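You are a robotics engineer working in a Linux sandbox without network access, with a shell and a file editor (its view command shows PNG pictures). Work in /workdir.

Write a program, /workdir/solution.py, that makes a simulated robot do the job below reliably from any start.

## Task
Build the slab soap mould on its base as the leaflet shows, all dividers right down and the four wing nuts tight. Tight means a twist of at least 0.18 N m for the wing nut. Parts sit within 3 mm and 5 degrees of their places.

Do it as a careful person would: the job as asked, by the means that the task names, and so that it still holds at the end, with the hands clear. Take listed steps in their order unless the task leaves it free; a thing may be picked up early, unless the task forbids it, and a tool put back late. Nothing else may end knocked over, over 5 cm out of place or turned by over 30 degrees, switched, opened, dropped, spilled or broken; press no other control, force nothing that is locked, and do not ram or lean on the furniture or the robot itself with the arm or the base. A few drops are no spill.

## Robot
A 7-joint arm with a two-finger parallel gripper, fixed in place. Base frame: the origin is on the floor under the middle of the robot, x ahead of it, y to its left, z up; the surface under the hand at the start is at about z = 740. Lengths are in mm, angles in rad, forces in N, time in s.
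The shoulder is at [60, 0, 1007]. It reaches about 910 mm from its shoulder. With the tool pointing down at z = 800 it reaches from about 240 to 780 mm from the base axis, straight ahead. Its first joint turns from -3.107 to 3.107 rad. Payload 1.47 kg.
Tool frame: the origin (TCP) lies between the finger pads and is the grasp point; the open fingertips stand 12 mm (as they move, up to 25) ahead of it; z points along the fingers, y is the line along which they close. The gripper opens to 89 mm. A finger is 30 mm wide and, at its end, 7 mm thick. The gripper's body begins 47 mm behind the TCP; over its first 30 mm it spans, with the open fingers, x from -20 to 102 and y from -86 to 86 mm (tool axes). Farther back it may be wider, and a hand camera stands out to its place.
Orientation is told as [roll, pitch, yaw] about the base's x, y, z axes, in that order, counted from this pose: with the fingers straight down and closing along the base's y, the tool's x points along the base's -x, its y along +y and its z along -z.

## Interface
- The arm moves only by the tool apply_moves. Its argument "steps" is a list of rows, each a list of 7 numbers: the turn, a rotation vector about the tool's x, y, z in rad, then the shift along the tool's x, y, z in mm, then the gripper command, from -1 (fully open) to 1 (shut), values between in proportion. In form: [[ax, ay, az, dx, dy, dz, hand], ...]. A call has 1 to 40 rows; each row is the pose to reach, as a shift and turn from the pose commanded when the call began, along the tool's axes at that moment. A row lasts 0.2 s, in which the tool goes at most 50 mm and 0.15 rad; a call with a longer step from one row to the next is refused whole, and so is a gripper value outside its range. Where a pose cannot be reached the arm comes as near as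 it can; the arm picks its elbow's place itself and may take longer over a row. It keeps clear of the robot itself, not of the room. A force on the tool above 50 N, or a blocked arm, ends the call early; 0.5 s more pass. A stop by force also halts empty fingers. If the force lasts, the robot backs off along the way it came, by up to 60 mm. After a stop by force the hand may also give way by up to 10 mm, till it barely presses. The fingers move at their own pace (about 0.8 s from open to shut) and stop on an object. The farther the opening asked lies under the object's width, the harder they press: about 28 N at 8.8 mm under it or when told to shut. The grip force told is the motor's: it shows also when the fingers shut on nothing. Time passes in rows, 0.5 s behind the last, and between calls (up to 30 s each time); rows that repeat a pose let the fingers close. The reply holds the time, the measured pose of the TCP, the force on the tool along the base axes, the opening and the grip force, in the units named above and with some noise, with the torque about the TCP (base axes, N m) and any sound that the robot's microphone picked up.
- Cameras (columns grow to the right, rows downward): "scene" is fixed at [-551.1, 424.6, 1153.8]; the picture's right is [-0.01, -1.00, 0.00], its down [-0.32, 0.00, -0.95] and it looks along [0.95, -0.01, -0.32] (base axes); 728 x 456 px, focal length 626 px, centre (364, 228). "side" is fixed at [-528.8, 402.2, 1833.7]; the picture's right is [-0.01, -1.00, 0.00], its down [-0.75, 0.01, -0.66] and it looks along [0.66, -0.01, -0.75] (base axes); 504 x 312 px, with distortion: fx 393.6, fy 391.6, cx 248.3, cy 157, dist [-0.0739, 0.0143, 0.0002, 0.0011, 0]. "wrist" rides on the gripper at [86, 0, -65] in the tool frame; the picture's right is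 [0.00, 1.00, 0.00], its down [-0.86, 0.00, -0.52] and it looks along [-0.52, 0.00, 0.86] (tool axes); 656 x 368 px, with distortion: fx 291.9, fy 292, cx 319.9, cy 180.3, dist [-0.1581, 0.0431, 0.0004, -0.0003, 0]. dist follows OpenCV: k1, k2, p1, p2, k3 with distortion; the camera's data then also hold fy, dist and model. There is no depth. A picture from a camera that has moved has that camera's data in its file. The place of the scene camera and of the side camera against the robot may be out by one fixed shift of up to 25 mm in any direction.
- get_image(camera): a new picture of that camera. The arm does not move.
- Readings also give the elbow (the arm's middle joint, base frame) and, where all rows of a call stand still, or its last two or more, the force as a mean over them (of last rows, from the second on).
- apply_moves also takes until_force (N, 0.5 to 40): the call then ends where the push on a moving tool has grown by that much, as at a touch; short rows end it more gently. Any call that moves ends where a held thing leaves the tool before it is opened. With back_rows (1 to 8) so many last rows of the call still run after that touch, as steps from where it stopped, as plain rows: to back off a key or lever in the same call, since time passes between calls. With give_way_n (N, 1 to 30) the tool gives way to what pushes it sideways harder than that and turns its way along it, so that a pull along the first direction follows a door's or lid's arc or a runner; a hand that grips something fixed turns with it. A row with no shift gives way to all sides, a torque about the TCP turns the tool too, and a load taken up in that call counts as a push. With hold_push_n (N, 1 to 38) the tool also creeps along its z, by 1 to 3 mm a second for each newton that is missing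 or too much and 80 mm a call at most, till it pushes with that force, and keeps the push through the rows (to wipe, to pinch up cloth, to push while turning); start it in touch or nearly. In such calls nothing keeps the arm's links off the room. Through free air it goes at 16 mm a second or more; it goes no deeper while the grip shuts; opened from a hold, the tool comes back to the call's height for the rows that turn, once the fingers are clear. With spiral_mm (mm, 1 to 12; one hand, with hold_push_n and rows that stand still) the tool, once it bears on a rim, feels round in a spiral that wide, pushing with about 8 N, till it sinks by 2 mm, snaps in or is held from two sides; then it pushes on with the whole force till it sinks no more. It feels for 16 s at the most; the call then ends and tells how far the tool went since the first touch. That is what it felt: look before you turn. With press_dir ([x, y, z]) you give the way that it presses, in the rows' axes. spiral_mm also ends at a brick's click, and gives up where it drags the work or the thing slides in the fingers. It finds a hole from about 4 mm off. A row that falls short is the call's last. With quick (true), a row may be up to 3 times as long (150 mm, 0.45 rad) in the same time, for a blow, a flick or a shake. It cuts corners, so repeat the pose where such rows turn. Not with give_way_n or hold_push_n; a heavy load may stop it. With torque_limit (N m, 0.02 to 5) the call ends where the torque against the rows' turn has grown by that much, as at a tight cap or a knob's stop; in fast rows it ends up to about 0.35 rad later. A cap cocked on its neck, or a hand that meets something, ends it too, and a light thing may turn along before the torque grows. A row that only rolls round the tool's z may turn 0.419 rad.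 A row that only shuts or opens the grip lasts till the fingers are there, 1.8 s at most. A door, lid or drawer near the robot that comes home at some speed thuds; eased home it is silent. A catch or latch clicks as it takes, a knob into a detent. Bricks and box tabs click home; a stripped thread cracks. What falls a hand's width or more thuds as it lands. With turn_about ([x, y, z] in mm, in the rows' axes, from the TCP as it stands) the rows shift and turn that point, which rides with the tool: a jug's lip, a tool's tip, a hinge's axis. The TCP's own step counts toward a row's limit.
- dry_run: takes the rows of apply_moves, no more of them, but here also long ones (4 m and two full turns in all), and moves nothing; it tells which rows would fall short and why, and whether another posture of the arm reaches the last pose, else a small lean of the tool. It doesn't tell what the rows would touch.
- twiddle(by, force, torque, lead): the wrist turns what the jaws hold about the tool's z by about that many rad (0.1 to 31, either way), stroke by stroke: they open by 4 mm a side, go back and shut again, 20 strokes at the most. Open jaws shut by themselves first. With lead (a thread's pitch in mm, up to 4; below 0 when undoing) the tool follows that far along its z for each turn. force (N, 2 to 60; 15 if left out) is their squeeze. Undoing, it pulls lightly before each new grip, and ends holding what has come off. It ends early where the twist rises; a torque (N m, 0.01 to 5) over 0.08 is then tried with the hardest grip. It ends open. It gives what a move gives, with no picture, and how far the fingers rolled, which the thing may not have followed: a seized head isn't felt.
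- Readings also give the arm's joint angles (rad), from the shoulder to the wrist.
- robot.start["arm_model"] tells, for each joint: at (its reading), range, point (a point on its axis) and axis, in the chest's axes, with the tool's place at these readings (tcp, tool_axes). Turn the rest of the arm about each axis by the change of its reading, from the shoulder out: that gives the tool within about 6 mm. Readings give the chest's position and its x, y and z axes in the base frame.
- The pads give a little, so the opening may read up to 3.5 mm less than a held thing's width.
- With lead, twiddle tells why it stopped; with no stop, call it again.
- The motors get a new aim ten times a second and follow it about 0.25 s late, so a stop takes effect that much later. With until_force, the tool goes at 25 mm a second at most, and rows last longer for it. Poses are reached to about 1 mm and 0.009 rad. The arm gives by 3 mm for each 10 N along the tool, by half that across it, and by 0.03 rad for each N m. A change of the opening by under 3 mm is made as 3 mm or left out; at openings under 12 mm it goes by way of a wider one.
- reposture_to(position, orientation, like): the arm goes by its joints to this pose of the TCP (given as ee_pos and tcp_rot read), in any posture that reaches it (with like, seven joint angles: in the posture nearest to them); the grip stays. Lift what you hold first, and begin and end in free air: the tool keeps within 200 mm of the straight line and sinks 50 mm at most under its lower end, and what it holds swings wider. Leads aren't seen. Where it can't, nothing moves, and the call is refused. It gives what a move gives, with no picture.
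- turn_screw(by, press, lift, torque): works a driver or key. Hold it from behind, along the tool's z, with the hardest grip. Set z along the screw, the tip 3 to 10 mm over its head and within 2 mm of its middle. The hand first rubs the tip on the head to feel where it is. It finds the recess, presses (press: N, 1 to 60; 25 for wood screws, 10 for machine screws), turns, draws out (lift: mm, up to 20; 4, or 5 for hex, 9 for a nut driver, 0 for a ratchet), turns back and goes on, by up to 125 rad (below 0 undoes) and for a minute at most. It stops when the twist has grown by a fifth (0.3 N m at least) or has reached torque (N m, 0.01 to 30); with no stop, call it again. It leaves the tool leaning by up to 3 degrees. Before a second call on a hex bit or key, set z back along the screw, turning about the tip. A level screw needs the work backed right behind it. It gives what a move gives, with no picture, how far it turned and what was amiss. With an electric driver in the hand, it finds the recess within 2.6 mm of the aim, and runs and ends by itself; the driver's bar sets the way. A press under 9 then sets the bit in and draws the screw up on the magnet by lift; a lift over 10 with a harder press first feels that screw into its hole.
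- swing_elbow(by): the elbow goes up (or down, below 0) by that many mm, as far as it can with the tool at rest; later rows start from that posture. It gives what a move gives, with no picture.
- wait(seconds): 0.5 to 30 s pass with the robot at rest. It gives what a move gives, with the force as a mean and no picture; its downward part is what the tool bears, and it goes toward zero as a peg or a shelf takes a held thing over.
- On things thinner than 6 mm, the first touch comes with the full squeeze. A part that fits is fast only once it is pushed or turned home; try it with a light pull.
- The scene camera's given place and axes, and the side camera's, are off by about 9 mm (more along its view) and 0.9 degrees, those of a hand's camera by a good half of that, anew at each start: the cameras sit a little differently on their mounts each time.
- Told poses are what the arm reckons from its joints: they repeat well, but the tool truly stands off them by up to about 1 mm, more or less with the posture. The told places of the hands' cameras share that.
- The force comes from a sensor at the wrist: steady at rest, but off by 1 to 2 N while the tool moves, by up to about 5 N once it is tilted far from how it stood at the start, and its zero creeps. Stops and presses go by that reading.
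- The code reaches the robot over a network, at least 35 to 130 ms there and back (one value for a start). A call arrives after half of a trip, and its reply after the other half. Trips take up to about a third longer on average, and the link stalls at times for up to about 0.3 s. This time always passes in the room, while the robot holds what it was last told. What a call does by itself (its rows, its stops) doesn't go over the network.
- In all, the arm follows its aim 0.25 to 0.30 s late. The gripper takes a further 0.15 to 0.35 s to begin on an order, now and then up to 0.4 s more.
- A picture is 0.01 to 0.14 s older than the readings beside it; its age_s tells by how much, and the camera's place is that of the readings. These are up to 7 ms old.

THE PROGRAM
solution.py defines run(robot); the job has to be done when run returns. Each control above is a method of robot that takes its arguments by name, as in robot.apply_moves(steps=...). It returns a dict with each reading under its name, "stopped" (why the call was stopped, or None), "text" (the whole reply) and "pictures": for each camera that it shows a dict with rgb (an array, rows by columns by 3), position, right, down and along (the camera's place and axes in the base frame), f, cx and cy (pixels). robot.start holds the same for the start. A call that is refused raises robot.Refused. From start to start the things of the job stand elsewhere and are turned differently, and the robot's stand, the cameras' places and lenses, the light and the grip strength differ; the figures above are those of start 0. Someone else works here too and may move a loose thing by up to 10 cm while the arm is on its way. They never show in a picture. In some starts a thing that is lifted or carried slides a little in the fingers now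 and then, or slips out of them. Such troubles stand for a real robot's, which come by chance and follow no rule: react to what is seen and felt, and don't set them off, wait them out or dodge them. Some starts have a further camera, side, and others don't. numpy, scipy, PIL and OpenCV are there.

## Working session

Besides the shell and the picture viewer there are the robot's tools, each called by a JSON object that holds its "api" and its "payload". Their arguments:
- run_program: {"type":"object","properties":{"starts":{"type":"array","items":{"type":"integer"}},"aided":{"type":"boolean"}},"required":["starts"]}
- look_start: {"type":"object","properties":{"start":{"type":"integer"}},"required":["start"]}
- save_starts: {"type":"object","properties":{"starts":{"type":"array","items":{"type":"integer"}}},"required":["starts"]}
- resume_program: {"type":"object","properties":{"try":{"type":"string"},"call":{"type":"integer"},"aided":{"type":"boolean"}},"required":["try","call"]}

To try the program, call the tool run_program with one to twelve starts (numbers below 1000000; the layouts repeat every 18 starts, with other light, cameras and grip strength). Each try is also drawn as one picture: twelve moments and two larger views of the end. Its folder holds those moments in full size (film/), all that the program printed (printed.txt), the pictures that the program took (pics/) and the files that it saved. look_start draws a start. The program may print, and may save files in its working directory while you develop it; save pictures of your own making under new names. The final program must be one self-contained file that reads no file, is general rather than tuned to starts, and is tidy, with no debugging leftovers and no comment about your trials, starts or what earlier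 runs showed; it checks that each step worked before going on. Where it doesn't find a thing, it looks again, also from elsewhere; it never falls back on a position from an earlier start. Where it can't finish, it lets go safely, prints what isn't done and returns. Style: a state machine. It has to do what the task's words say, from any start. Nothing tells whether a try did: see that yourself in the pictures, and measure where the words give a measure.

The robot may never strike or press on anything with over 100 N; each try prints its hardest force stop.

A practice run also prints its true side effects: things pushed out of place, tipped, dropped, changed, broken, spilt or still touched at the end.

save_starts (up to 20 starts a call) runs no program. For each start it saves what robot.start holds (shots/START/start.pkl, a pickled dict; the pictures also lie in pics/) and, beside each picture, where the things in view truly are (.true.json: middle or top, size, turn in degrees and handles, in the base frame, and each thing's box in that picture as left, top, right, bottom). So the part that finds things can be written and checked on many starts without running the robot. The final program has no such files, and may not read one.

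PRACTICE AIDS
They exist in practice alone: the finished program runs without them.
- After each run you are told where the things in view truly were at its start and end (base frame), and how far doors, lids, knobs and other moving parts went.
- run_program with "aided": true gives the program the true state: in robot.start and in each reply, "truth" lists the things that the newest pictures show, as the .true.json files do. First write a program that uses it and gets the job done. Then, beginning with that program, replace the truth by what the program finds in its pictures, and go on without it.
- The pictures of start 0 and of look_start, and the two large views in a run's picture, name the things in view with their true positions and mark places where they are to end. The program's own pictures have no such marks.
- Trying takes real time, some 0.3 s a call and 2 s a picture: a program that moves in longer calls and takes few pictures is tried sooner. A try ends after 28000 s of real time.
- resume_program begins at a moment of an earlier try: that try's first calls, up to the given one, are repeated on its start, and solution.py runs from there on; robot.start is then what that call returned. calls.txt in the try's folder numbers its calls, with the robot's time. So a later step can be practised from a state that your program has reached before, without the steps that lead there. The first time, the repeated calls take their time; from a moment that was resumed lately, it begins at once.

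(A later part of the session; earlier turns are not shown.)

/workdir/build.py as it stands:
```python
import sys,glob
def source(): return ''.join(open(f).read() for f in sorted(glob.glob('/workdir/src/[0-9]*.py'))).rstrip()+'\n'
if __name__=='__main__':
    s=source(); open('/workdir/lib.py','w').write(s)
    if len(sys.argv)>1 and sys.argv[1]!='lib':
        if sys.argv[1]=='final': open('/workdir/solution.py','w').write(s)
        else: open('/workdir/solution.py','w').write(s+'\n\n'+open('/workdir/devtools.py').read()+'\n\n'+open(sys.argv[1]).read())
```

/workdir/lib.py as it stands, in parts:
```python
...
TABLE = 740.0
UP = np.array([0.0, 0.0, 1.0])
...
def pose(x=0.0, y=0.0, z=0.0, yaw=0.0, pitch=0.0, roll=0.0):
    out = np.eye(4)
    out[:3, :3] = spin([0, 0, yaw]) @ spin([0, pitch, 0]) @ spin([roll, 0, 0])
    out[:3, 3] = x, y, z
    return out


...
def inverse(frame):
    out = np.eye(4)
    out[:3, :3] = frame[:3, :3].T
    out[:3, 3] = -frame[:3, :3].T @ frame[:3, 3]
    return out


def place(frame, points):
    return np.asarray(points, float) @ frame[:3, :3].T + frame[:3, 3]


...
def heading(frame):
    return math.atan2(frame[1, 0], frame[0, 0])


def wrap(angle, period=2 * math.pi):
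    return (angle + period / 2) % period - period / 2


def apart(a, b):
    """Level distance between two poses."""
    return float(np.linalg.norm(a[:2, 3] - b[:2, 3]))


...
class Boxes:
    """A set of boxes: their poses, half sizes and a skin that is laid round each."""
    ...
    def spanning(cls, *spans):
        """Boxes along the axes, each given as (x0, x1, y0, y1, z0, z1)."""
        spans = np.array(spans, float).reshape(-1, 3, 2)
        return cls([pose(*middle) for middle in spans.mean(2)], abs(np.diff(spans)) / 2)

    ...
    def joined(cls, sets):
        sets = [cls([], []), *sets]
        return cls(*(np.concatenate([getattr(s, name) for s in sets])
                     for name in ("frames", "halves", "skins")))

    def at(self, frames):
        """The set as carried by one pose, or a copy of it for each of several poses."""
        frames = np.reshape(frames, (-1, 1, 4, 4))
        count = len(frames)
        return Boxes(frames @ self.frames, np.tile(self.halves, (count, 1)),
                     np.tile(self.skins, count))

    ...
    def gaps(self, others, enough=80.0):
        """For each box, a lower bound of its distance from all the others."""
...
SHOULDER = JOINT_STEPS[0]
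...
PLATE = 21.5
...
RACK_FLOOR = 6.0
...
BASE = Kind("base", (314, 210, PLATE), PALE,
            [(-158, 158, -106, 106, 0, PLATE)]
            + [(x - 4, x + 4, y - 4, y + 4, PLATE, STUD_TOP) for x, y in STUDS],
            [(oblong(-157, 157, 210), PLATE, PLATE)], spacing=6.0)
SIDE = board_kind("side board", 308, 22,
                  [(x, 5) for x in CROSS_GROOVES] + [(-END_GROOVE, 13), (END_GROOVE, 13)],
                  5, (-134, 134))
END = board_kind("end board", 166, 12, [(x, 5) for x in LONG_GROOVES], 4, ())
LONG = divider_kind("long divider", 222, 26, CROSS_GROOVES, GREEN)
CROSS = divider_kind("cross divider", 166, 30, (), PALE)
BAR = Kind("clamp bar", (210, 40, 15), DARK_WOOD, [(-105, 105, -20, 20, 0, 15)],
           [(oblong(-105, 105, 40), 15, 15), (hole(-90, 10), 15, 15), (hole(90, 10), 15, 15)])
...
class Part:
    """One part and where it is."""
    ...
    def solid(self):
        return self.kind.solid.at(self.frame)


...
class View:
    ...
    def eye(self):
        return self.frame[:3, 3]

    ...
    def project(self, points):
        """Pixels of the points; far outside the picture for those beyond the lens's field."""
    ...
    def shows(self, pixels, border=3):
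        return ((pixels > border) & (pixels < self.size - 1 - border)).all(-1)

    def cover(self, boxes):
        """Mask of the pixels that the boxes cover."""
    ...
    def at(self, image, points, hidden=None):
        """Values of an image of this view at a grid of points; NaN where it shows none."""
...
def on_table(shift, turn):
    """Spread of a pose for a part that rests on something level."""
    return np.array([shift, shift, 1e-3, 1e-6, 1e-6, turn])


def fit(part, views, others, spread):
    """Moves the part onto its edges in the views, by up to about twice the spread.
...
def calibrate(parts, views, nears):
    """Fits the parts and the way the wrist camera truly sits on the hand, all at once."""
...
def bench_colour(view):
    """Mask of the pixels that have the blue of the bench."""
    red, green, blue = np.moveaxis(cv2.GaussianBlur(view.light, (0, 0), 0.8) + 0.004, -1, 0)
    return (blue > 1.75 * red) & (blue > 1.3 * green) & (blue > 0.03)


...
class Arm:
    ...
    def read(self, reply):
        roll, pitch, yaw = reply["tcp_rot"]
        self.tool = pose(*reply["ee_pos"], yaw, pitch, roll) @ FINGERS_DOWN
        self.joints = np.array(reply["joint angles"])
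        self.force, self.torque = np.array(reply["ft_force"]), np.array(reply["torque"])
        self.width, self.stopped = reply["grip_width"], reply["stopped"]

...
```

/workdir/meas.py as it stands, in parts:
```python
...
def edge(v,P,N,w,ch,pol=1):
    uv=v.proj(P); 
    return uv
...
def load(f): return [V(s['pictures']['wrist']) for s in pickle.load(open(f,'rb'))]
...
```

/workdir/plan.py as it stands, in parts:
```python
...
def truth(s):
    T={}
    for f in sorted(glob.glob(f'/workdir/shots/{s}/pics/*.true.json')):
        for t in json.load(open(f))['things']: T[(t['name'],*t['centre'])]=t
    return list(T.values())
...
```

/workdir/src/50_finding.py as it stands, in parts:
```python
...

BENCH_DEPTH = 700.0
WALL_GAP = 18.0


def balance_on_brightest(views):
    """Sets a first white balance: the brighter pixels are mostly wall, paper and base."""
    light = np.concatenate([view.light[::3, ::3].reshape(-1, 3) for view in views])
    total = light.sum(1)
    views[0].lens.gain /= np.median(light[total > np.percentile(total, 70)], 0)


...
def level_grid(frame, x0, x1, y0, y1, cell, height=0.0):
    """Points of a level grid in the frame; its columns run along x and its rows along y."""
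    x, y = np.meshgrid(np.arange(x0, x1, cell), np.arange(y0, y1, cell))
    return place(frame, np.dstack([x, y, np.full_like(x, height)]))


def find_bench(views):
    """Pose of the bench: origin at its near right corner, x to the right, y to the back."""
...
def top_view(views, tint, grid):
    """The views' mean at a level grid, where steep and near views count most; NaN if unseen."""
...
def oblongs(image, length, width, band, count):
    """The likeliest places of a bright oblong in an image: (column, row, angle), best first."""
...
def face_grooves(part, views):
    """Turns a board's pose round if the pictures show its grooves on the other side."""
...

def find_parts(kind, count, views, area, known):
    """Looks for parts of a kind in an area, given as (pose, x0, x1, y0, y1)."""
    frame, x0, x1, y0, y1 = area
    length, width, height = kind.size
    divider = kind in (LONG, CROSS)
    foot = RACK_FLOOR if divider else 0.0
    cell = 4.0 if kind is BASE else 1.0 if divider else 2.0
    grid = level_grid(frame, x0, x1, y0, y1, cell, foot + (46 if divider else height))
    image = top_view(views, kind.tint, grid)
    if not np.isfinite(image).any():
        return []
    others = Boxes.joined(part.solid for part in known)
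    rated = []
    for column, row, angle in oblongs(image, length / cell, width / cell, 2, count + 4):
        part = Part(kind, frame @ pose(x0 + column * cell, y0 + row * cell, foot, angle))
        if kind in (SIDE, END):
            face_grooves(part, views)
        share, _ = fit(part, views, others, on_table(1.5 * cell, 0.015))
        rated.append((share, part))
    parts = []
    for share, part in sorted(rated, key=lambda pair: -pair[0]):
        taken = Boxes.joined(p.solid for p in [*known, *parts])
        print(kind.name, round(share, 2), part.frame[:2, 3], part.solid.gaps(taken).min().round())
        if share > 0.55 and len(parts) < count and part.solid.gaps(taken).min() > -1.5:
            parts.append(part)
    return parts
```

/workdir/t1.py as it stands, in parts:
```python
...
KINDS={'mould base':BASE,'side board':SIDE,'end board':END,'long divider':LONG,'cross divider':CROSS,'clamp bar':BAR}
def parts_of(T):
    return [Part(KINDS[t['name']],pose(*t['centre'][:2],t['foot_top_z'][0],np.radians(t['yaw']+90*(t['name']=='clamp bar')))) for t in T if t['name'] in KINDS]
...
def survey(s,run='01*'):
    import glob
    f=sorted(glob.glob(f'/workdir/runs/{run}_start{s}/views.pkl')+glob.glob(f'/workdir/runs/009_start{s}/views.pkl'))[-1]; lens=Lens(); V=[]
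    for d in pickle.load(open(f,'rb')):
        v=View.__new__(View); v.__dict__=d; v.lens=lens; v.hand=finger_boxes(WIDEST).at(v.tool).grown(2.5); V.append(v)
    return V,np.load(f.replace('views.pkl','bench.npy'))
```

View /workdir/v/m.jpg

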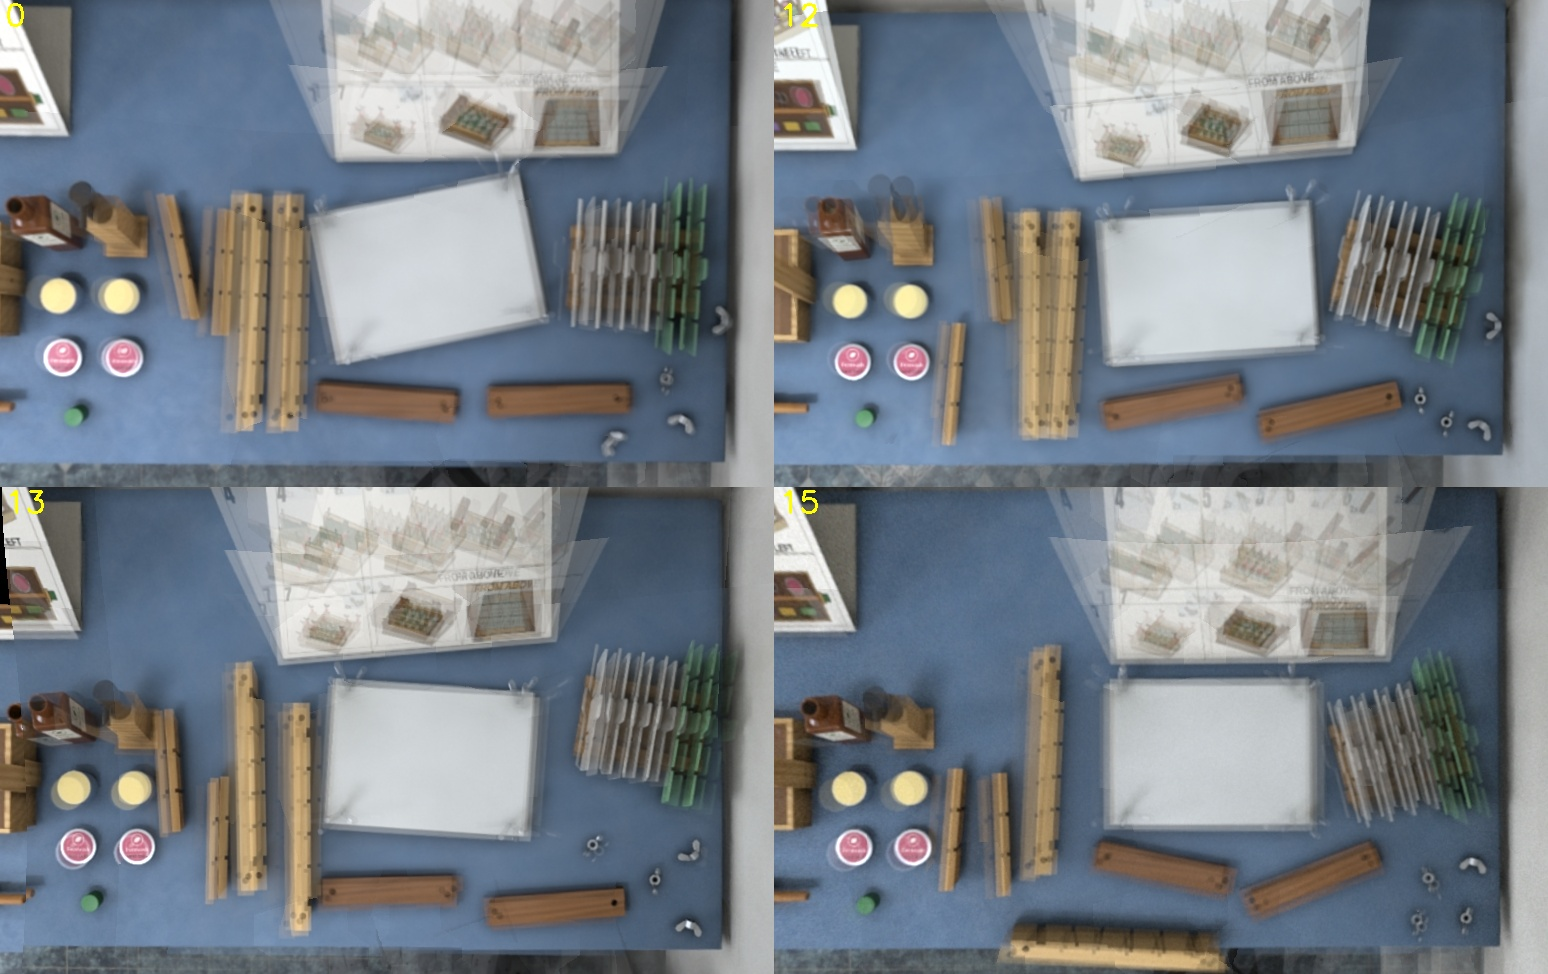

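```bash
cd /workdir; python3 - <<'E'
s=open('src/50_finding.py').read()
i=s.index('def find_parts')
s=s[:i]+'''def candidates(kind, count, views, area):
    """Rough places of parts of a kind in an area, given as (pose, x0, x1, y0, y1)."""
    frame, x0, x1, y0, y1 = area
    length, width, height = kind.size
    foot, height = (RACK_FLOOR, 46.0) if kind in (LONG, CROSS) else (0.0, height)
    cell = min(max(width / 6, 1.0), 4.0 if kind is BASE else 2.0)
    image = top_view(views, kind.tint, level_grid(frame, x0, x1, y0, y1, cell, foot + height))
    if not np.isfinite(image).any():
        return []
    return [Part(kind, frame @ pose(x0 + column * cell, y0 + row * cell, foot, angle))
            for column, row, angle in oblongs(image, length / cell, width / cell, 2, count)]


def find_base(views, area):
    """Finds the base, and learns from it how the wrist camera sits and what is white."""
    lens, nothing = views[0].lens, Boxes([], [])
    for base in candidates(BASE, 3, views, area):
        fit(base, views, nothing, on_table(6, 0.015))
        calibrate([base], views, (8, 5, 3, 2, 1.2))
        if fit(base, views, nothing, on_table(1, 0.005))[0] > 0.7:
            plate = level_grid(base.frame, -110, 110, -70, 70, 10, PLATE)
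            lens.gain /= [np.nanmedian(top_view(views, tint, plate)) for tint in np.eye(3)]
            return base
        lens.mount = np.eye(4)
    return None


def find_parts(kind, count, views, area, known):
    """Looks for up to so many parts of a kind besides the known ones."""
    others = Boxes.joined(part.solid for part in known)
    rated = []
    for part in candidates(kind, count + 4, views, area):
        if kind in (SIDE, END):
            face_grooves(part, views)
        rated.append((fit(part, views, others, on_table(2, 0.015))[0], part))
    parts = []
    for share, part in sorted(rated, key=lambda pair: -pair[0]):
        taken = Boxes.joined(p.solid for p in [*known, *parts])
        LOG.append((kind.name, round(share, 2), part.solid.gaps(taken).min().round()))
        if share > 0.55 and len(parts) < count and part.solid.gaps(taken).min() > -1.5:
            parts.append(part)
    return parts
LOG=[]

'''
open('src/50_finding.py','w').write(s)
E
cat > t4.py <<'E'
from t1 import *
import sys
for s in map(int,sys.argv[1:]):
    V,b=survey(s)
    if not V: continue
    balance_on_brightest(V); T=parts_of(truth(s)); t=time.time(); LOG.clear()
    b=find_bench(V); area=(b,-1100,0,-40,560)
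    P=[find_base(V,area)]; ts=[round(time.time()-t)]
    for k,n in((SIDE,2),(END,2),(BAR,2),(LONG,2),(CROSS,4)):
        P+=find_parts(k,n,V,area if k not in(LONG,CROSS) else (b,-400,0,100,520),P); ts.append(round(time.time()-t))
    out=[]
    for q in T:
        c=[p for p in P if p.kind is q.kind]
        if not c: out.append('MISSING '+q.kind.name); continue
        p=min(c,key=lambda p:apart(p.frame,q.frame)); d=inverse(q.frame)@p.frame; a=np.degrees(wrap(heading(d),np.pi*(2 if q.kind in(SIDE,END) else 1)))
        if apart(p.frame,q.frame)>1.8 or abs(a)>1.2: out.append(f'{q.kind.name} {d[:2,3].round(1)} {a:.1f}')
    print('RESULT',s,out,ts)
    print('   ',' | '.join(k[:4]+' '+' '.join(f'{b:.2f}'+('x' if c<-1.5 else '') for a,b,c in LOG if a==k) for k in dict.fromkeys(l[0] for l in LOG)))
E
python3 build.py lib; (OMP_NUM_THREADS=1 python3 t4.py 0 1 2 3 5 6 7 8 > v/a.txt 2>&1 & OMP_NUM_THREADS=1 python3 t4.py 9 10 11 12 13 14 15 16 17 > v/b.txt 2>&1; wait); cat v/a.txt v/b.txt
```

```text
RESULT 0 [] [3, 8, 12, 17, 23, 28]
    side 1.00 0.98 0.62x 0.60x 0.52x 0.10 | end  1.00 0.99 0.88 0.61x 0.41 0.32 | clam 0.95 0.95 0.62 0.11 0.11 0.03 | long 0.87 0.85 0.49x 0.48x 0.47x 0.45x | cros 0.94 0.94 0.94 0.84 0.48x 0.47x 0.45x 0.35x
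RESULT 1 ['base [ 0.7 -1.8] 0.1', 'side board [1.5 1. ] -0.5', 'clamp bar [-1.1  1.8] -0.5', 'long divider [-2.9 -0.3] -0.0', 'long divider [-2.3 -0.2] 0.0', 'cross divider [-2.4 -0.9] -0.0', 'cross divider [-2.5 -0.3] -0.1', 'cross divider [-2.4 -1.1] -0.0'] [3, 9, 13, 17, 23, 29]
    side 1.00 0.99 0.71x 0.64x 0.64x 0.57x | end  0.98 0.89 0.61x 0.58 0.48x 0.28 | clam 0.97 0.92 0.41 0.21 0.18x 0.15x | long 0.91 0.91 0.62x 0.49x 0.49x 0.48x | cros 0.97 0.96 0.96 0.88 0.59x 0.54x 0.49x 0.09x
RESULT 2 [] [3, 8, 12, 17, 23, 29]
    side 1.00 1.00 0.70x 0.65x 0.64x 0.12 | end  1.00 0.99 0.88x 0.51 0.21 0.00x | clam 0.96 0.96 0.67 0.29 0.27x 0.17x | long 0.92 0.91 0.58x 0.51x 0.51x 0.47x | cros 0.97 0.97 0.95 0.86 0.54x 0.53x 0.46x 0.44x
RESULT 3 [] [3, 9, 13, 17, 23, 29]
    side 1.00 1.00 0.72x 0.70x 0.69x 0.61x | end  0.99 0.98 0.52 0.33 0.31 0.00x | clam 0.95 0.94 0.37 0.24x 0.23 0.17x | long 0.84 0.82 0.63x 0.60x 0.49x 0.49x | cros 0.94 0.93 0.93 0.73 0.58x 0.22x 0.13x 0.12x
RESULT 5 [] [3, 8, 12, 17, 22, 27]
    side 1.00 0.99 0.70x 0.68x 0.66x 0.62x | end  0.97 0.95 0.64x 0.47 0.33 0.26 | clam 0.93 0.90 0.30 0.23 0.18 0.17 | long 0.85 0.85 0.57x 0.49x 0.47x 0.45x | cros 0.96 0.96 0.95 0.74 0.60x 0.31 0.20x 0.10
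RESULT 6 ['long divider [-2.   0.3] -0.1'] [2, 7, 10, 14, 19, 22]
    side 1.00 1.00 0.63x 0.62x 0.61x 0.60x | end  1.00 0.99 0.54 0.43x 0.37 0.00x | clam 0.98 0.96 0.33 0.16x 0.14 0.06 | long 0.89 0.87 0.65x 0.46x 0.46x 0.45x | cros 0.98 0.98 0.98 0.85 0.76x 0.51x 0.21 0.00x
RESULT 7 ['clamp bar [-0.2 -1.8] 0.0', 'clamp bar [ 0.1 -1.9] 0.2'] [2, 7, 10, 14, 19, 24]
    side 1.00 1.00 0.70x 0.62x 0.62x 0.10 | end  0.98 0.89 0.52 0.50 0.33 0.27 | clam 0.91 0.91 0.28 0.25 0.18 0.17x | long 0.84 0.83 0.48x 0.45x 0.45x 0.42x | cros 0.96 0.95 0.95 0.73 0.60x 0.49x 0.23x 0.04x
RESULT 8 [] [2, 8, 11, 15, 20, 24]
    side 1.00 1.00 0.71x 0.71x 0.65x 0.60x | end  1.00 1.00x 0.96 0.55 0.42 0.32 | clam 0.97 0.94 0.32 0.25x 0.22 0.10 | long 0.93 0.91 0.70x 0.69x 0.54x 0.54x | cros 0.96 0.96 0.96 0.77 0.45x 0.38x 0.24x 0.13x
RESULT 9 ['cross divider [-1.8 -1. ] 0.4'] [3, 8, 12, 16, 21, 26]
    side 1.00 1.00 0.71x 0.64x 0.63x 0.10 | end  1.00 1.00 0.83x 0.00 0.00 0.00x | clam 0.95 0.94 0.47 0.27 0.14 0.02 | long 0.88 0.84 0.62x 0.57x 0.51x 0.48x | cros 0.95 0.94 0.93 0.89 0.52 0.49x 0.35x 0.12x
RESULT 10 ['long divider [-1.4  1.6] -0.5'] [3, 9, 13, 17, 23, 29]
    side 1.00 1.00 0.74x 0.63x 0.62x 0.60x | end  0.98 0.92 0.69x 0.65x 0.33 0.08x | clam 0.97 0.96 0.35 0.13 0.12 0.06 | long 0.92 0.85 0.61x 0.48x 0.45x 0.45x | cros 0.96 0.96 0.92 0.83 0.78x 0.59x 0.54x 0.29x
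RESULT 11 [] [3, 8, 12, 17, 23, 28]
    side 1.00 1.00 0.70x 0.62x 0.60x 0.59x | end  1.00x 1.00 0.98 0.74x 0.49 0.00x | clam 0.97 0.94 0.42 0.19 0.16 0.15 | long 0.90 0.89 0.65x 0.48x 0.48x 0.48x | cros 0.96 0.96 0.95 0.79 0.58x 0.49x 0.45x 0.13x
RESULT 12 [] [3, 9, 13, 16, 22, 28]
    side 1.00 1.00 0.69x 0.63x 0.61x 0.58x | end  0.97 0.92 0.51 0.39 0.32 0.23 | clam 0.97 0.94 0.25 0.16x 0.15 0.14 | long 0.90 0.90 0.65x 0.52x 0.49x 0.48x | cros 0.96 0.96 0.96 0.86 0.50x 0.13x 0.11x 0.04x
RESULT 13 ['long divider [-1.5  1.1] -0.2'] [3, 8, 12, 16, 21, 26]
    side 1.00 0.98 0.74x 0.69x 0.62x 0.57x | end  0.99 0.97 0.70x 0.32 0.27 0.00x | clam 0.98 0.91 0.36 0.25 0.22 0.19 | long 0.87 0.86 0.66x 0.48x 0.47x 0.46x | cros 0.95 0.95 0.93 0.77 0.58x 0.44x 0.33 0.12x
RESULT 14 ['long divider [-1.6  1.1] 0.0', 'long divider [-2.1  1. ] 0.1'] [3, 7, 11, 15, 20, 25]
    side 0.99 0.99 0.72x 0.69x 0.62x 0.62x | end  1.00 0.99 0.67x 0.56 0.35 0.25 | clam 0.97 0.96 0.53 0.48 0.18 0.18 | long 0.88 0.86 0.56x 0.47x 0.45x 0.43x | cros 0.97 0.96 0.96 0.81 0.47x 0.27x 0.10x 0.07x
RESULT 15 [] [2, 8, 11, 15, 20, 26]
    side 1.00 1.00 0.64x 0.63x 0.63x 0.62x | end  0.99 0.99 0.69x 0.60 0.32 0.17x | clam 0.93 0.90 0.40 0.26x 0.19 0.17x | long 0.83 0.82 0.57x 0.53x 0.47x 0.47x | cros 0.96 0.96 0.93 0.76 0.55x 0.47x 0.22x 0.21x
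RESULT 16 [] [2, 7, 10, 14, 19, 24]
    side 1.00 1.00 0.65x 0.65x 0.12 0.08 | end  1.00 0.99 0.57 0.46 0.22 0.00x | clam 0.95 0.94 0.31 0.18 0.16 0.13 | long 0.90 0.89 0.65x 0.49x 0.49x 0.47x | cros 0.96 0.96 0.95 0.72 0.46x 0.12x 0.10x 0.09x
RESULT 17 [] [3, 8, 12, 16, 21, 26]
    side 1.00 1.00 0.73x 0.70x 0.61x 0.61x | end  0.95 0.94 0.40x 0.39 0.24 0.00x | clam 0.96 0.94 0.31 0.21 0.18x 0.14 | long 0.82 0.79 0.58x 0.47x 0.45x 0.45x | cros 0.93 0.93 0.93 0.81x 0.75 0.45x 0.34x 0.22
```

```bash
cd /workdir; cat > t5.py <<'E'
# cache calibrated surveys
from t1 import *
import sys
for s in map(int,sys.argv[1:]):
    V,b=survey(s)
    if not V: continue
    balance_on_brightest(V); T=parts_of(truth(s))
    b=find_bench(V); area=(b,-1100,0,-40,560)
    P=[find_base(V,area)]
    for k,n in((SIDE,2),(END,2),(BAR,2),(LONG,2),(CROSS,4)):
        P+=find_parts(k,n,V,area if k not in(LONG,CROSS) else (b,-400,0,100,520),P)
    e0=np.array([min(apart(p.frame,q.frame) for p in P if p.kind is q.kind) for q in T]); m0=V[0].lens.mount.copy()
    r=calibrate(P[:7],V,(2,1.2,1.2))
    for p in P[7:]: fit(p,V,Boxes.joined(q.solid for q in P if q is not p),on_table(1,.005))
    e1=np.array([min(apart(p.frame,q.frame) for p in P if p.kind is q.kind) for q in T])
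    print(s,round(r,2),e0.mean().round(2),e1.mean().round(2),m0[:3,3].round(1),V[0].lens.mount[:3,3].round(1),np.round([p.frame[2,3]-740 for p in P[:7]],1))
    pickle.dump((V[0].lens.mount,V[0].lens.gain,[v.jitter for v in V],[(p.kind.name,p.frame) for p in P],find_bench(V)),open(f'v/cal{s}.pkl','wb'))
E
cat >> t1.py <<'E'
def cal(s):
    V,_=survey(s); m,g,J,P,b=pickle.load(open(f'/workdir/v/cal{s}.pkl','rb')); V[0].lens.mount=m; V[0].lens.gain=g
    for v,j in zip(V,J): v.jitter=j
    K={k.name:k for k in KINDS.values()}
    return V,[Part(K[n],f) for n,f in P],b
E
(OMP_NUM_THREADS=1 python3 t5.py 0 1 2 3 5 6 7 8 > v/a.txt 2>&1 & OMP_NUM_THREADS=1 python3 t5.py 9 10 11 12 13 14 15 16 17 > v/b.txt 2>&1; wait); cat v/a.txt v/b.txt
cat > t6.py <<'E'
from t1 import *
import sys
ims=[]
for s in map(int,sys.argv[1:]):
    V,P,b=cal(s); B=[bench_colour(v) for v in V]
    H=0; alive=True
    for z in range(2,260,8):
        g=level_grid(b,-1100,40,-30,700,3,z)
        free=sum(np.nan_to_num(v.at(m,g))>.7 for v,m in zip(V,B))>=1
        alive=alive&~free
        H=H+alive*8
    im=cv2.applyColorMap(np.uint8(np.clip(H,0,255)),cv2.COLORMAP_TURBO)[::-1]
    im=cv2.resize(im,None,fx=2,fy=2,interpolation=0); cv2.putText(im,str(s),(5,25),0,1,(255,255,0),2); ims.append(im)
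cv2.imwrite('v/m.jpg',np.vstack([np.hstack(ims[i:i+2]) for i in range(0,len(ims),2)]))
E
python3 t6.py 0 12 13 15
```

```text
0 0.12 0.7 0.65 [ 0.9 -3.8 14.7] [ 0.6 -3.6 14.1] [ 0.5  0.3  0.3 -0.2  0.1 -0.4 -0.5]
1 0.14 1.96 1.85 [0.4 3.  0.4] [-0.5  3.3  0.1] [ 0.1 -0.3 -0.1 -0.3  0.1  0.1  0. ]
2 0.13 0.83 0.83 [-2.   1.9  0.9] [-1.8  1.8  0.7] [ 0.4  0.4  0.5 -0.1  0.1 -0.4 -0.6]
3 0.12 0.83 0.65 [ 0.1 -2.6 -2.9] [-0.  -2.5 -3.6] [ 0.6  0.2  0.2 -0.4  0.2 -0.2 -0.5]
5 0.13 0.81 0.8 [ 4.2 -1.3 10.7] [ 3.9 -1.   9.9] [ 0.5  0.2  0.2 -0.1 -0.8 -0.  -0.2]
6 0.11 1.22 1.2 [-1.  -6.1  4.6] [-1.1 -5.9  3.8] [ 0.6  0.3  0.2 -0.7 -0.3 -0.2 -0. ]
7 0.13 1.01 1.09 [-4.2  3.1 -4. ] [-4.5  3.3 -5.1] [ 1.1  0.2  0.2 -0.2 -0.1 -0.5 -0.6]
8 0.12 0.59 0.58 [-1.5 -1.7 -2.8] [-2.  -1.7 -3.5] [ 0.6  0.4  0.3  0.1 -0.7 -0.3 -0.4]
9 0.13 0.77 0.9 [8.6 0.3 4.4] [8.4 0.  3.6] [ 0.6  0.2  0.3 -0.5  0.  -0.4 -0.3]
10 0.13 1.27 1.02 [2.6 5.5 4.7] [2.6 5.6 4. ] [ 0.5  0.5  0.4  0.2 -0.4 -0.7 -0.6]
11 0.12 0.74 0.71 [ 0.1 -3.9  1.6] [ 0.1 -3.8  0.8] [ 0.7  0.2  0.2 -0.5 -0.1 -0.2 -0.3]
12 0.12 0.8 0.84 [5.3 0.9 1.8] [4.8 1.3 0.8] [ 0.9  0.3  0.2 -1.  -0.2 -0.  -0.2]
13 0.13 1.0 0.82 [ 5.1 -4.8  1.4] [ 5.  -4.4  0.6] [ 0.7  0.5  0.2 -0.2 -0.3 -0.6 -0.3]
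14 0.13 0.9 0.66 [ 1.8 -0.2 -7.3] [ 1.8 -0.2 -8.1] [ 0.6  0.4  0.1 -0.2 -0.1 -0.3 -0.5]
15 0.15 0.72 0.66 [ 2.8 -8.6  4.8] [ 2.1 -8.3  4.2] [ 0.3  0.2  0.2 -0.4 -0.2 -0.1 -0.1]
16 0.14 0.82 0.75 [-3.5  0.1  0.3] [-3.7  0.  -0.3] [ 0.6  0.2  0.2 -0.2 -0.3 -0.1 -0.3]
17 0.13 0.7 0.62 [-2.7 -1.9  9.2] [-2.8 -1.8  8.4] [ 0.7  0.3  0.2 -0.2 -0.4 -0.2 -0.4]
```

View /workdir/v/m.jpg

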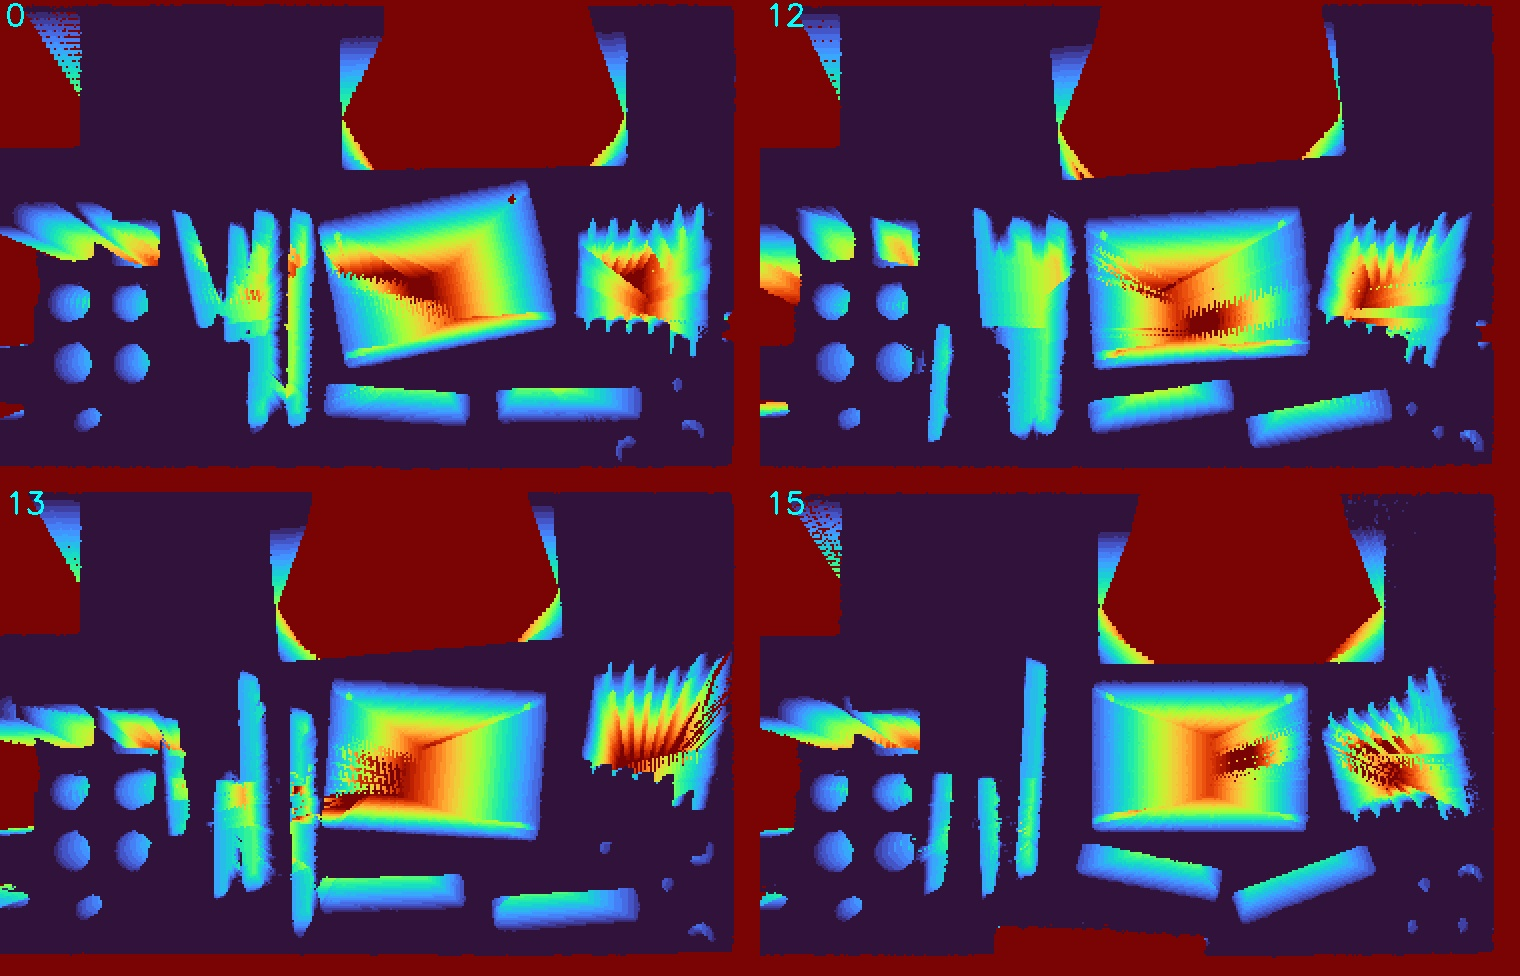

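```bash
cd /workdir; python3 - <<'E'
s=open('src/50_finding.py').read()
s=s.replace("        LOG.append((kind.name, round(share, 2), part.solid.gaps(taken).min().round()))\n","").replace("LOG=[]\n","")
s=s.replace("BENCH_DEPTH = 700.0\n","BENCH_DEPTH = 700.0\nBENCH_SPAN = 1100.0\nRELIEF_CELL = 3.0\n")
s=s.replace("if share > 0.55 and len(parts)","if share > 0.6 and len(parts)")
s=s.rstrip()+'''


def relief(views, bench):
    """A grid over the bench, and the heights under which no view sees through to its blue."""
    grid = level_grid(bench, -BENCH_SPAN, -4, 4, BENCH_DEPTH - 20, RELIEF_CELL)
    clear = [ndimage.binary_erosion(bench_colour(view)) & ~view.cover(view.hand) for view in views]
    heights = np.zeros(grid.shape[:2])
    solid = np.argwhere(heights == 0)
    for height in range(2, 280, 8):
        for view, mask in zip(views, clear):
            pixels = view.project(grid[tuple(solid.T)] + UP * height)
            free = view.shows(pixels)
            free[free] = mask[tuple(np.int32(np.round(pixels[free])).T[::-1])]
            solid = solid[~free]
        heights[tuple(solid.T)] = height + 8
    return grid, heights


def leaflet_at(points, bench):
    """The leaning leaflet's boxes, if the footprint has its long straight front edge."""
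    x, y = place(inverse(bench), points)[:, :2].T
    columns = np.int32(np.round((x - x.min()) / RELIEF_CELL))
    front = ndimage.minimum(y, columns, np.arange(columns.max() + 1))
    if not 380 < len(front) * RELIEF_CELL < 520:
        return None
    along = x.min() + RELIEF_CELL * np.arange(len(front))
    slope = np.median(front[50:-15] - front[15:-50]) / (35 * RELIEF_CELL)
    line = np.median(front - slope * along) + slope * along
    on_line = np.flatnonzero(abs(front - line) < 6)
    if len(on_line) < 0.6 * len(front):
        return None
    first, last = on_line[[0, -1]]
    foot = bench @ pose(along[first], line[first], yaw=math.atan(slope), roll=math.radians(62))
    width = max(math.hypot(along[last] - along[first], line[last] - line[first]), 420)
    return Boxes.spanning((0, width, 0, 305, -120, 0)).at(foot)


def stepped_boxes(points, heights):
    """A few boxes, each smaller and taller than the last, round a thing of unknown shape."""
    frames, halves = [], []
    for level in np.arange(0, heights.max(), 45):
        middle, size, angle = cv2.minAreaRect(np.float32(points[heights > level, :2]))
        top = min(level + 45, heights.max())
        frames.append(pose(*middle, TABLE + top / 2, math.radians(angle)))
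        halves.append(np.r_[size, top] / 2)
    return Boxes(frames, halves, 2.0)


def footprint(boxes, grid, margin):
    """Mask of the grid's points that lie under the boxes or within the margin of them."""
    mask = np.zeros(grid.shape[:2], bool)
    for frame, half in zip(boxes.frames, boxes.halves):
        mask |= (abs(place(inverse(frame), grid)[..., :2]) < half[:2] + margin).all(-1)
    return mask


def other_things(views, bench, known):
    """Boxes round what stands on the bench besides the known boxes, and the small things' places."""
    grid, heights = relief(views, bench)
    unknown = (heights > 0) & ~footprint(known, grid, 16)
    labels, count = ndimage.label(ndimage.binary_opening(unknown))
    boxes, small = [], []
    for label in range(1, count + 1):
        points, tops = grid[labels == label], heights[labels == label]
        extent = np.ptp(points, axis=0).max()
        if extent < 60 and np.median(tops) < 30:
            small.append(points.mean(0))
        elif ndimage.distance_transform_edt(labels == label).max() * RELIEF_CELL > 12:
            boxes.append(leaflet_at(points, bench) or stepped_boxes(points, tops))
    return Boxes.joined(boxes), small


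'''
open('src/50_finding.py','w').write(s)
E
cat > t6.py <<'E'
from t1 import *
import sys
ims=[]
for s in map(int,sys.argv[1:]):
    V,P,b=cal(s); t=time.time()
    D=[p for p in P if p.kind in(LONG,CROSS)]
    known=Boxes.joined([p.solid for p in P]+[Boxes.spanning((-60,60,-24,24,-6,6)).at(p.frame) for p in D])
    B,small=other_things(V,b,known); print(s,len(B.halves),len(small),round(time.time()-t,1))
    g=level_grid(b,-1100,60,-30,700,2.2,10)
    im=np.dstack([top_view(V,c,g) for c in np.eye(3)])
    im=np.clip(np.sqrt(np.nan_to_num(im).clip(0))*200,0,255).astype(np.uint8)[::-1].copy()
    px=lambda p:np.int32(np.c_[(place(inverse(b),p)[:,0]+1100)/2.2,im.shape[0]-(place(inverse(b),p)[:,1]+30)/2.2])
    for f,h in zip(B.frames,B.halves):
        c=place(f,np.array([[-1,-1,1],[1,-1,1],[1,1,1],[-1,1,1]])*h); cv2.polylines(im,[px(c)],True,(255,0,0),1); cv2.putText(im,str(int(c[:,2].max()-740)),tuple(map(int,px(c).mean(0))),0,.35,(255,255,0),1)
    for p in small: cv2.circle(im,tuple(map(int,px([p])[0])),9,(0,255,0),1)
    cv2.putText(im,str(s),(5,25),0,1,(255,255,0),2); ims.append(im)
while len(ims)%3: ims.append(ims[0]*0)
cv2.imwrite('v/m.jpg',np.vstack([np.hstack(ims[i:i+3]) for i in range(0,len(ims),3)])[...,::-1])
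E
python3 build.py lib; python3 t6.py 0 1 2 3 5 6 7 8 9 10 11 13
```

```text
0 33 3 1.7
1 45 11 1.8
2 34 5 1.8
3 35 5 1.7
5 50 6 1.6
6 39 5 1.6
7 43 5 1.3
8 39 9 1.5
9 24 6 1.7
10 39 7 1.8
11 39 5 1.7
13 33 6 1.3
```

View /workdir/v/m.jpg

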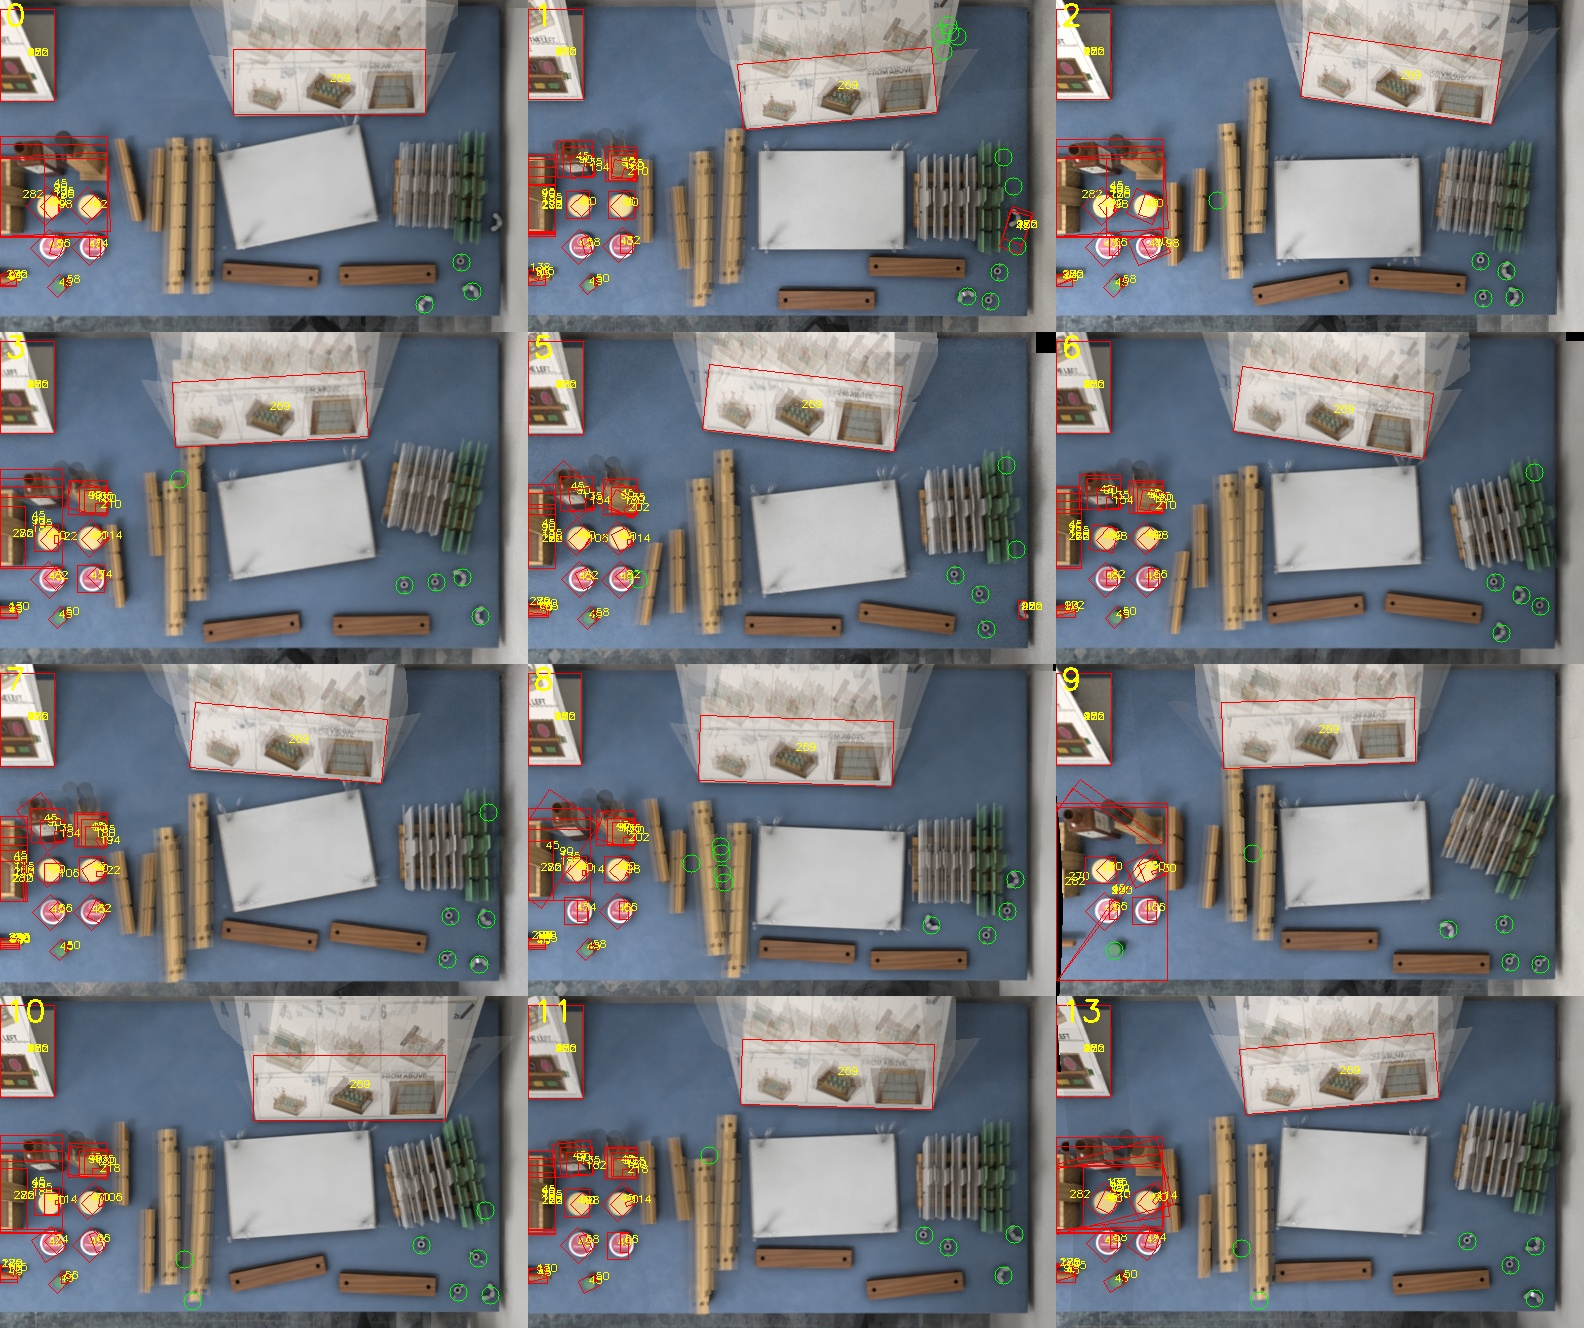

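```bash
cd /workdir; python3 - <<'E'
s=open('src/50_finding.py').read()
i=s.index('def stepped_boxes'); j=s.index('def footprint')
s=s[:i]+'''def columns_over(points, heights, bench):
    """Upright boxes, side by side, round a thing of unknown shape."""
    local = place(inverse(bench), points)[:, :2]
    tiles = np.floor((local - local.max(0)) / 27 - 1e-6)
    spans = []
    for tile in np.unique(tiles, axis=0):
        inside = (tiles == tile).all(1)
        (x0, y0), (x1, y1) = local[inside].min(0), local[inside].max(0)
        if np.linalg.norm(points[inside][0, :2] - SHOULDER[:2]) < 950:
            spans.append((x0, x1, y0, y1, 0, np.percentile(heights[inside], 90)))
    return Boxes.spanning(*spans).at(bench)


'''+s[j:]
s=s.replace("""        if extent < 60 and np.median(tops) < 30:
            small.append(points.mean(0))
        elif ndimage.distance_transform_edt(labels == label).max() * RELIEF_CELL > 12:
            boxes.append(leaflet_at(points, bench) or stepped_boxes(points, tops))""","""        at_wall = place(inverse(bench), points)[:, 0].min() > -60
        if at_wall or (extent < 60 and np.median(tops) < 30):
            small.append(points.mean(0))
        elif ndimage.distance_transform_edt(labels == label).max() * RELIEF_CELL > 12:
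            boxes.append(leaflet_at(points, bench) or columns_over(points, tops, bench))""")
open('src/50_finding.py','w').write(s)
E
sed -i 's/; cv2.putText(im,str(int(c.*$//' t6.py; python3 build.py lib; python3 t6.py 0 1 2 9 13 10; grep -n "def truth" -A8 plan.py; cat runs/011_start*/printed.txt | head -30
```

```text
0 86 5 1.2
1 77 12 1.5
2 95 5 1.8
9 105 7 1.2
13 57 7 1.2
10 76 7 1.4
3:def truth(s):
4-    T={}
5-    for f in sorted(glob.glob(f'/workdir/shots/{s}/pics/*.true.json')):
6-        for t in json.load(open(f))['things']: T[(t['name'],*t['centre'])]=t
7-    return list(T.values())
8-if __name__=='__main__':
9-  ims=[]
10-  for s in range(18):
11-    im=np.full((600,600,3),255,np.uint8); k=.5
start gap [27.78]
then [36.67] [ 1.52 -0.71 -1.    2.02 -0.58  1.55 -2.48]
real 17.60750651359558
start gap [11.72]
then [80.] [ 0.95 -0.86 -0.34  2.4  -0.26  1.57 -2.42]
qerr [ 1.23  0.04  0.31  1.84 -0.48  0.91  0.99] [ 1.53  0.04  0.    1.84 -0.46  0.91  0.97]
real 18.80355477333069
start gap [10.48]
then [37.07] [ 0.5  -0.04  0.15  1.81  0.01  1.36 -2.49]
real 20.589703798294067
start gap [80.]
then [80.] [ 1.29 -0.3  -0.01  2.08 -0.    1.36 -1.86]
qerr [ 1.18  0.03 -0.3   1.83  0.56  1.32 -1.71] [ 0.88  0.03  0.    1.83  0.56  1.32 -1.71]
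real 16.966554164886475
start gap [-12.27]
then [80.] [ 1.88  1.34 -2.37  2.19  0.85  2.02  2.56]
#2 reposture_to REFUSED it found no way there; nothing moved
FAIL it found no way there; nothing moved
#3 reposture_to REFUSED it found no way there; nothing moved
FAIL it found no way there; nothing moved
#4 reposture_to REFUSED it found no way there; nothing moved
FAIL it found no way there; nothing moved
#5 reposture_to REFUSED it found no way there; nothing moved
FAIL it found no way there; nothing moved
#6 reposture_to REFUSED it found no way there; nothing moved
FAIL it found no way there; nothing moved
#7 reposture_to REFUSED it found no way there; nothing moved
FAIL it found no way there; nothing moved
#8 reposture_to REFUSED it found no way there; nothing moved
FAIL it found no way there; nothing moved
```

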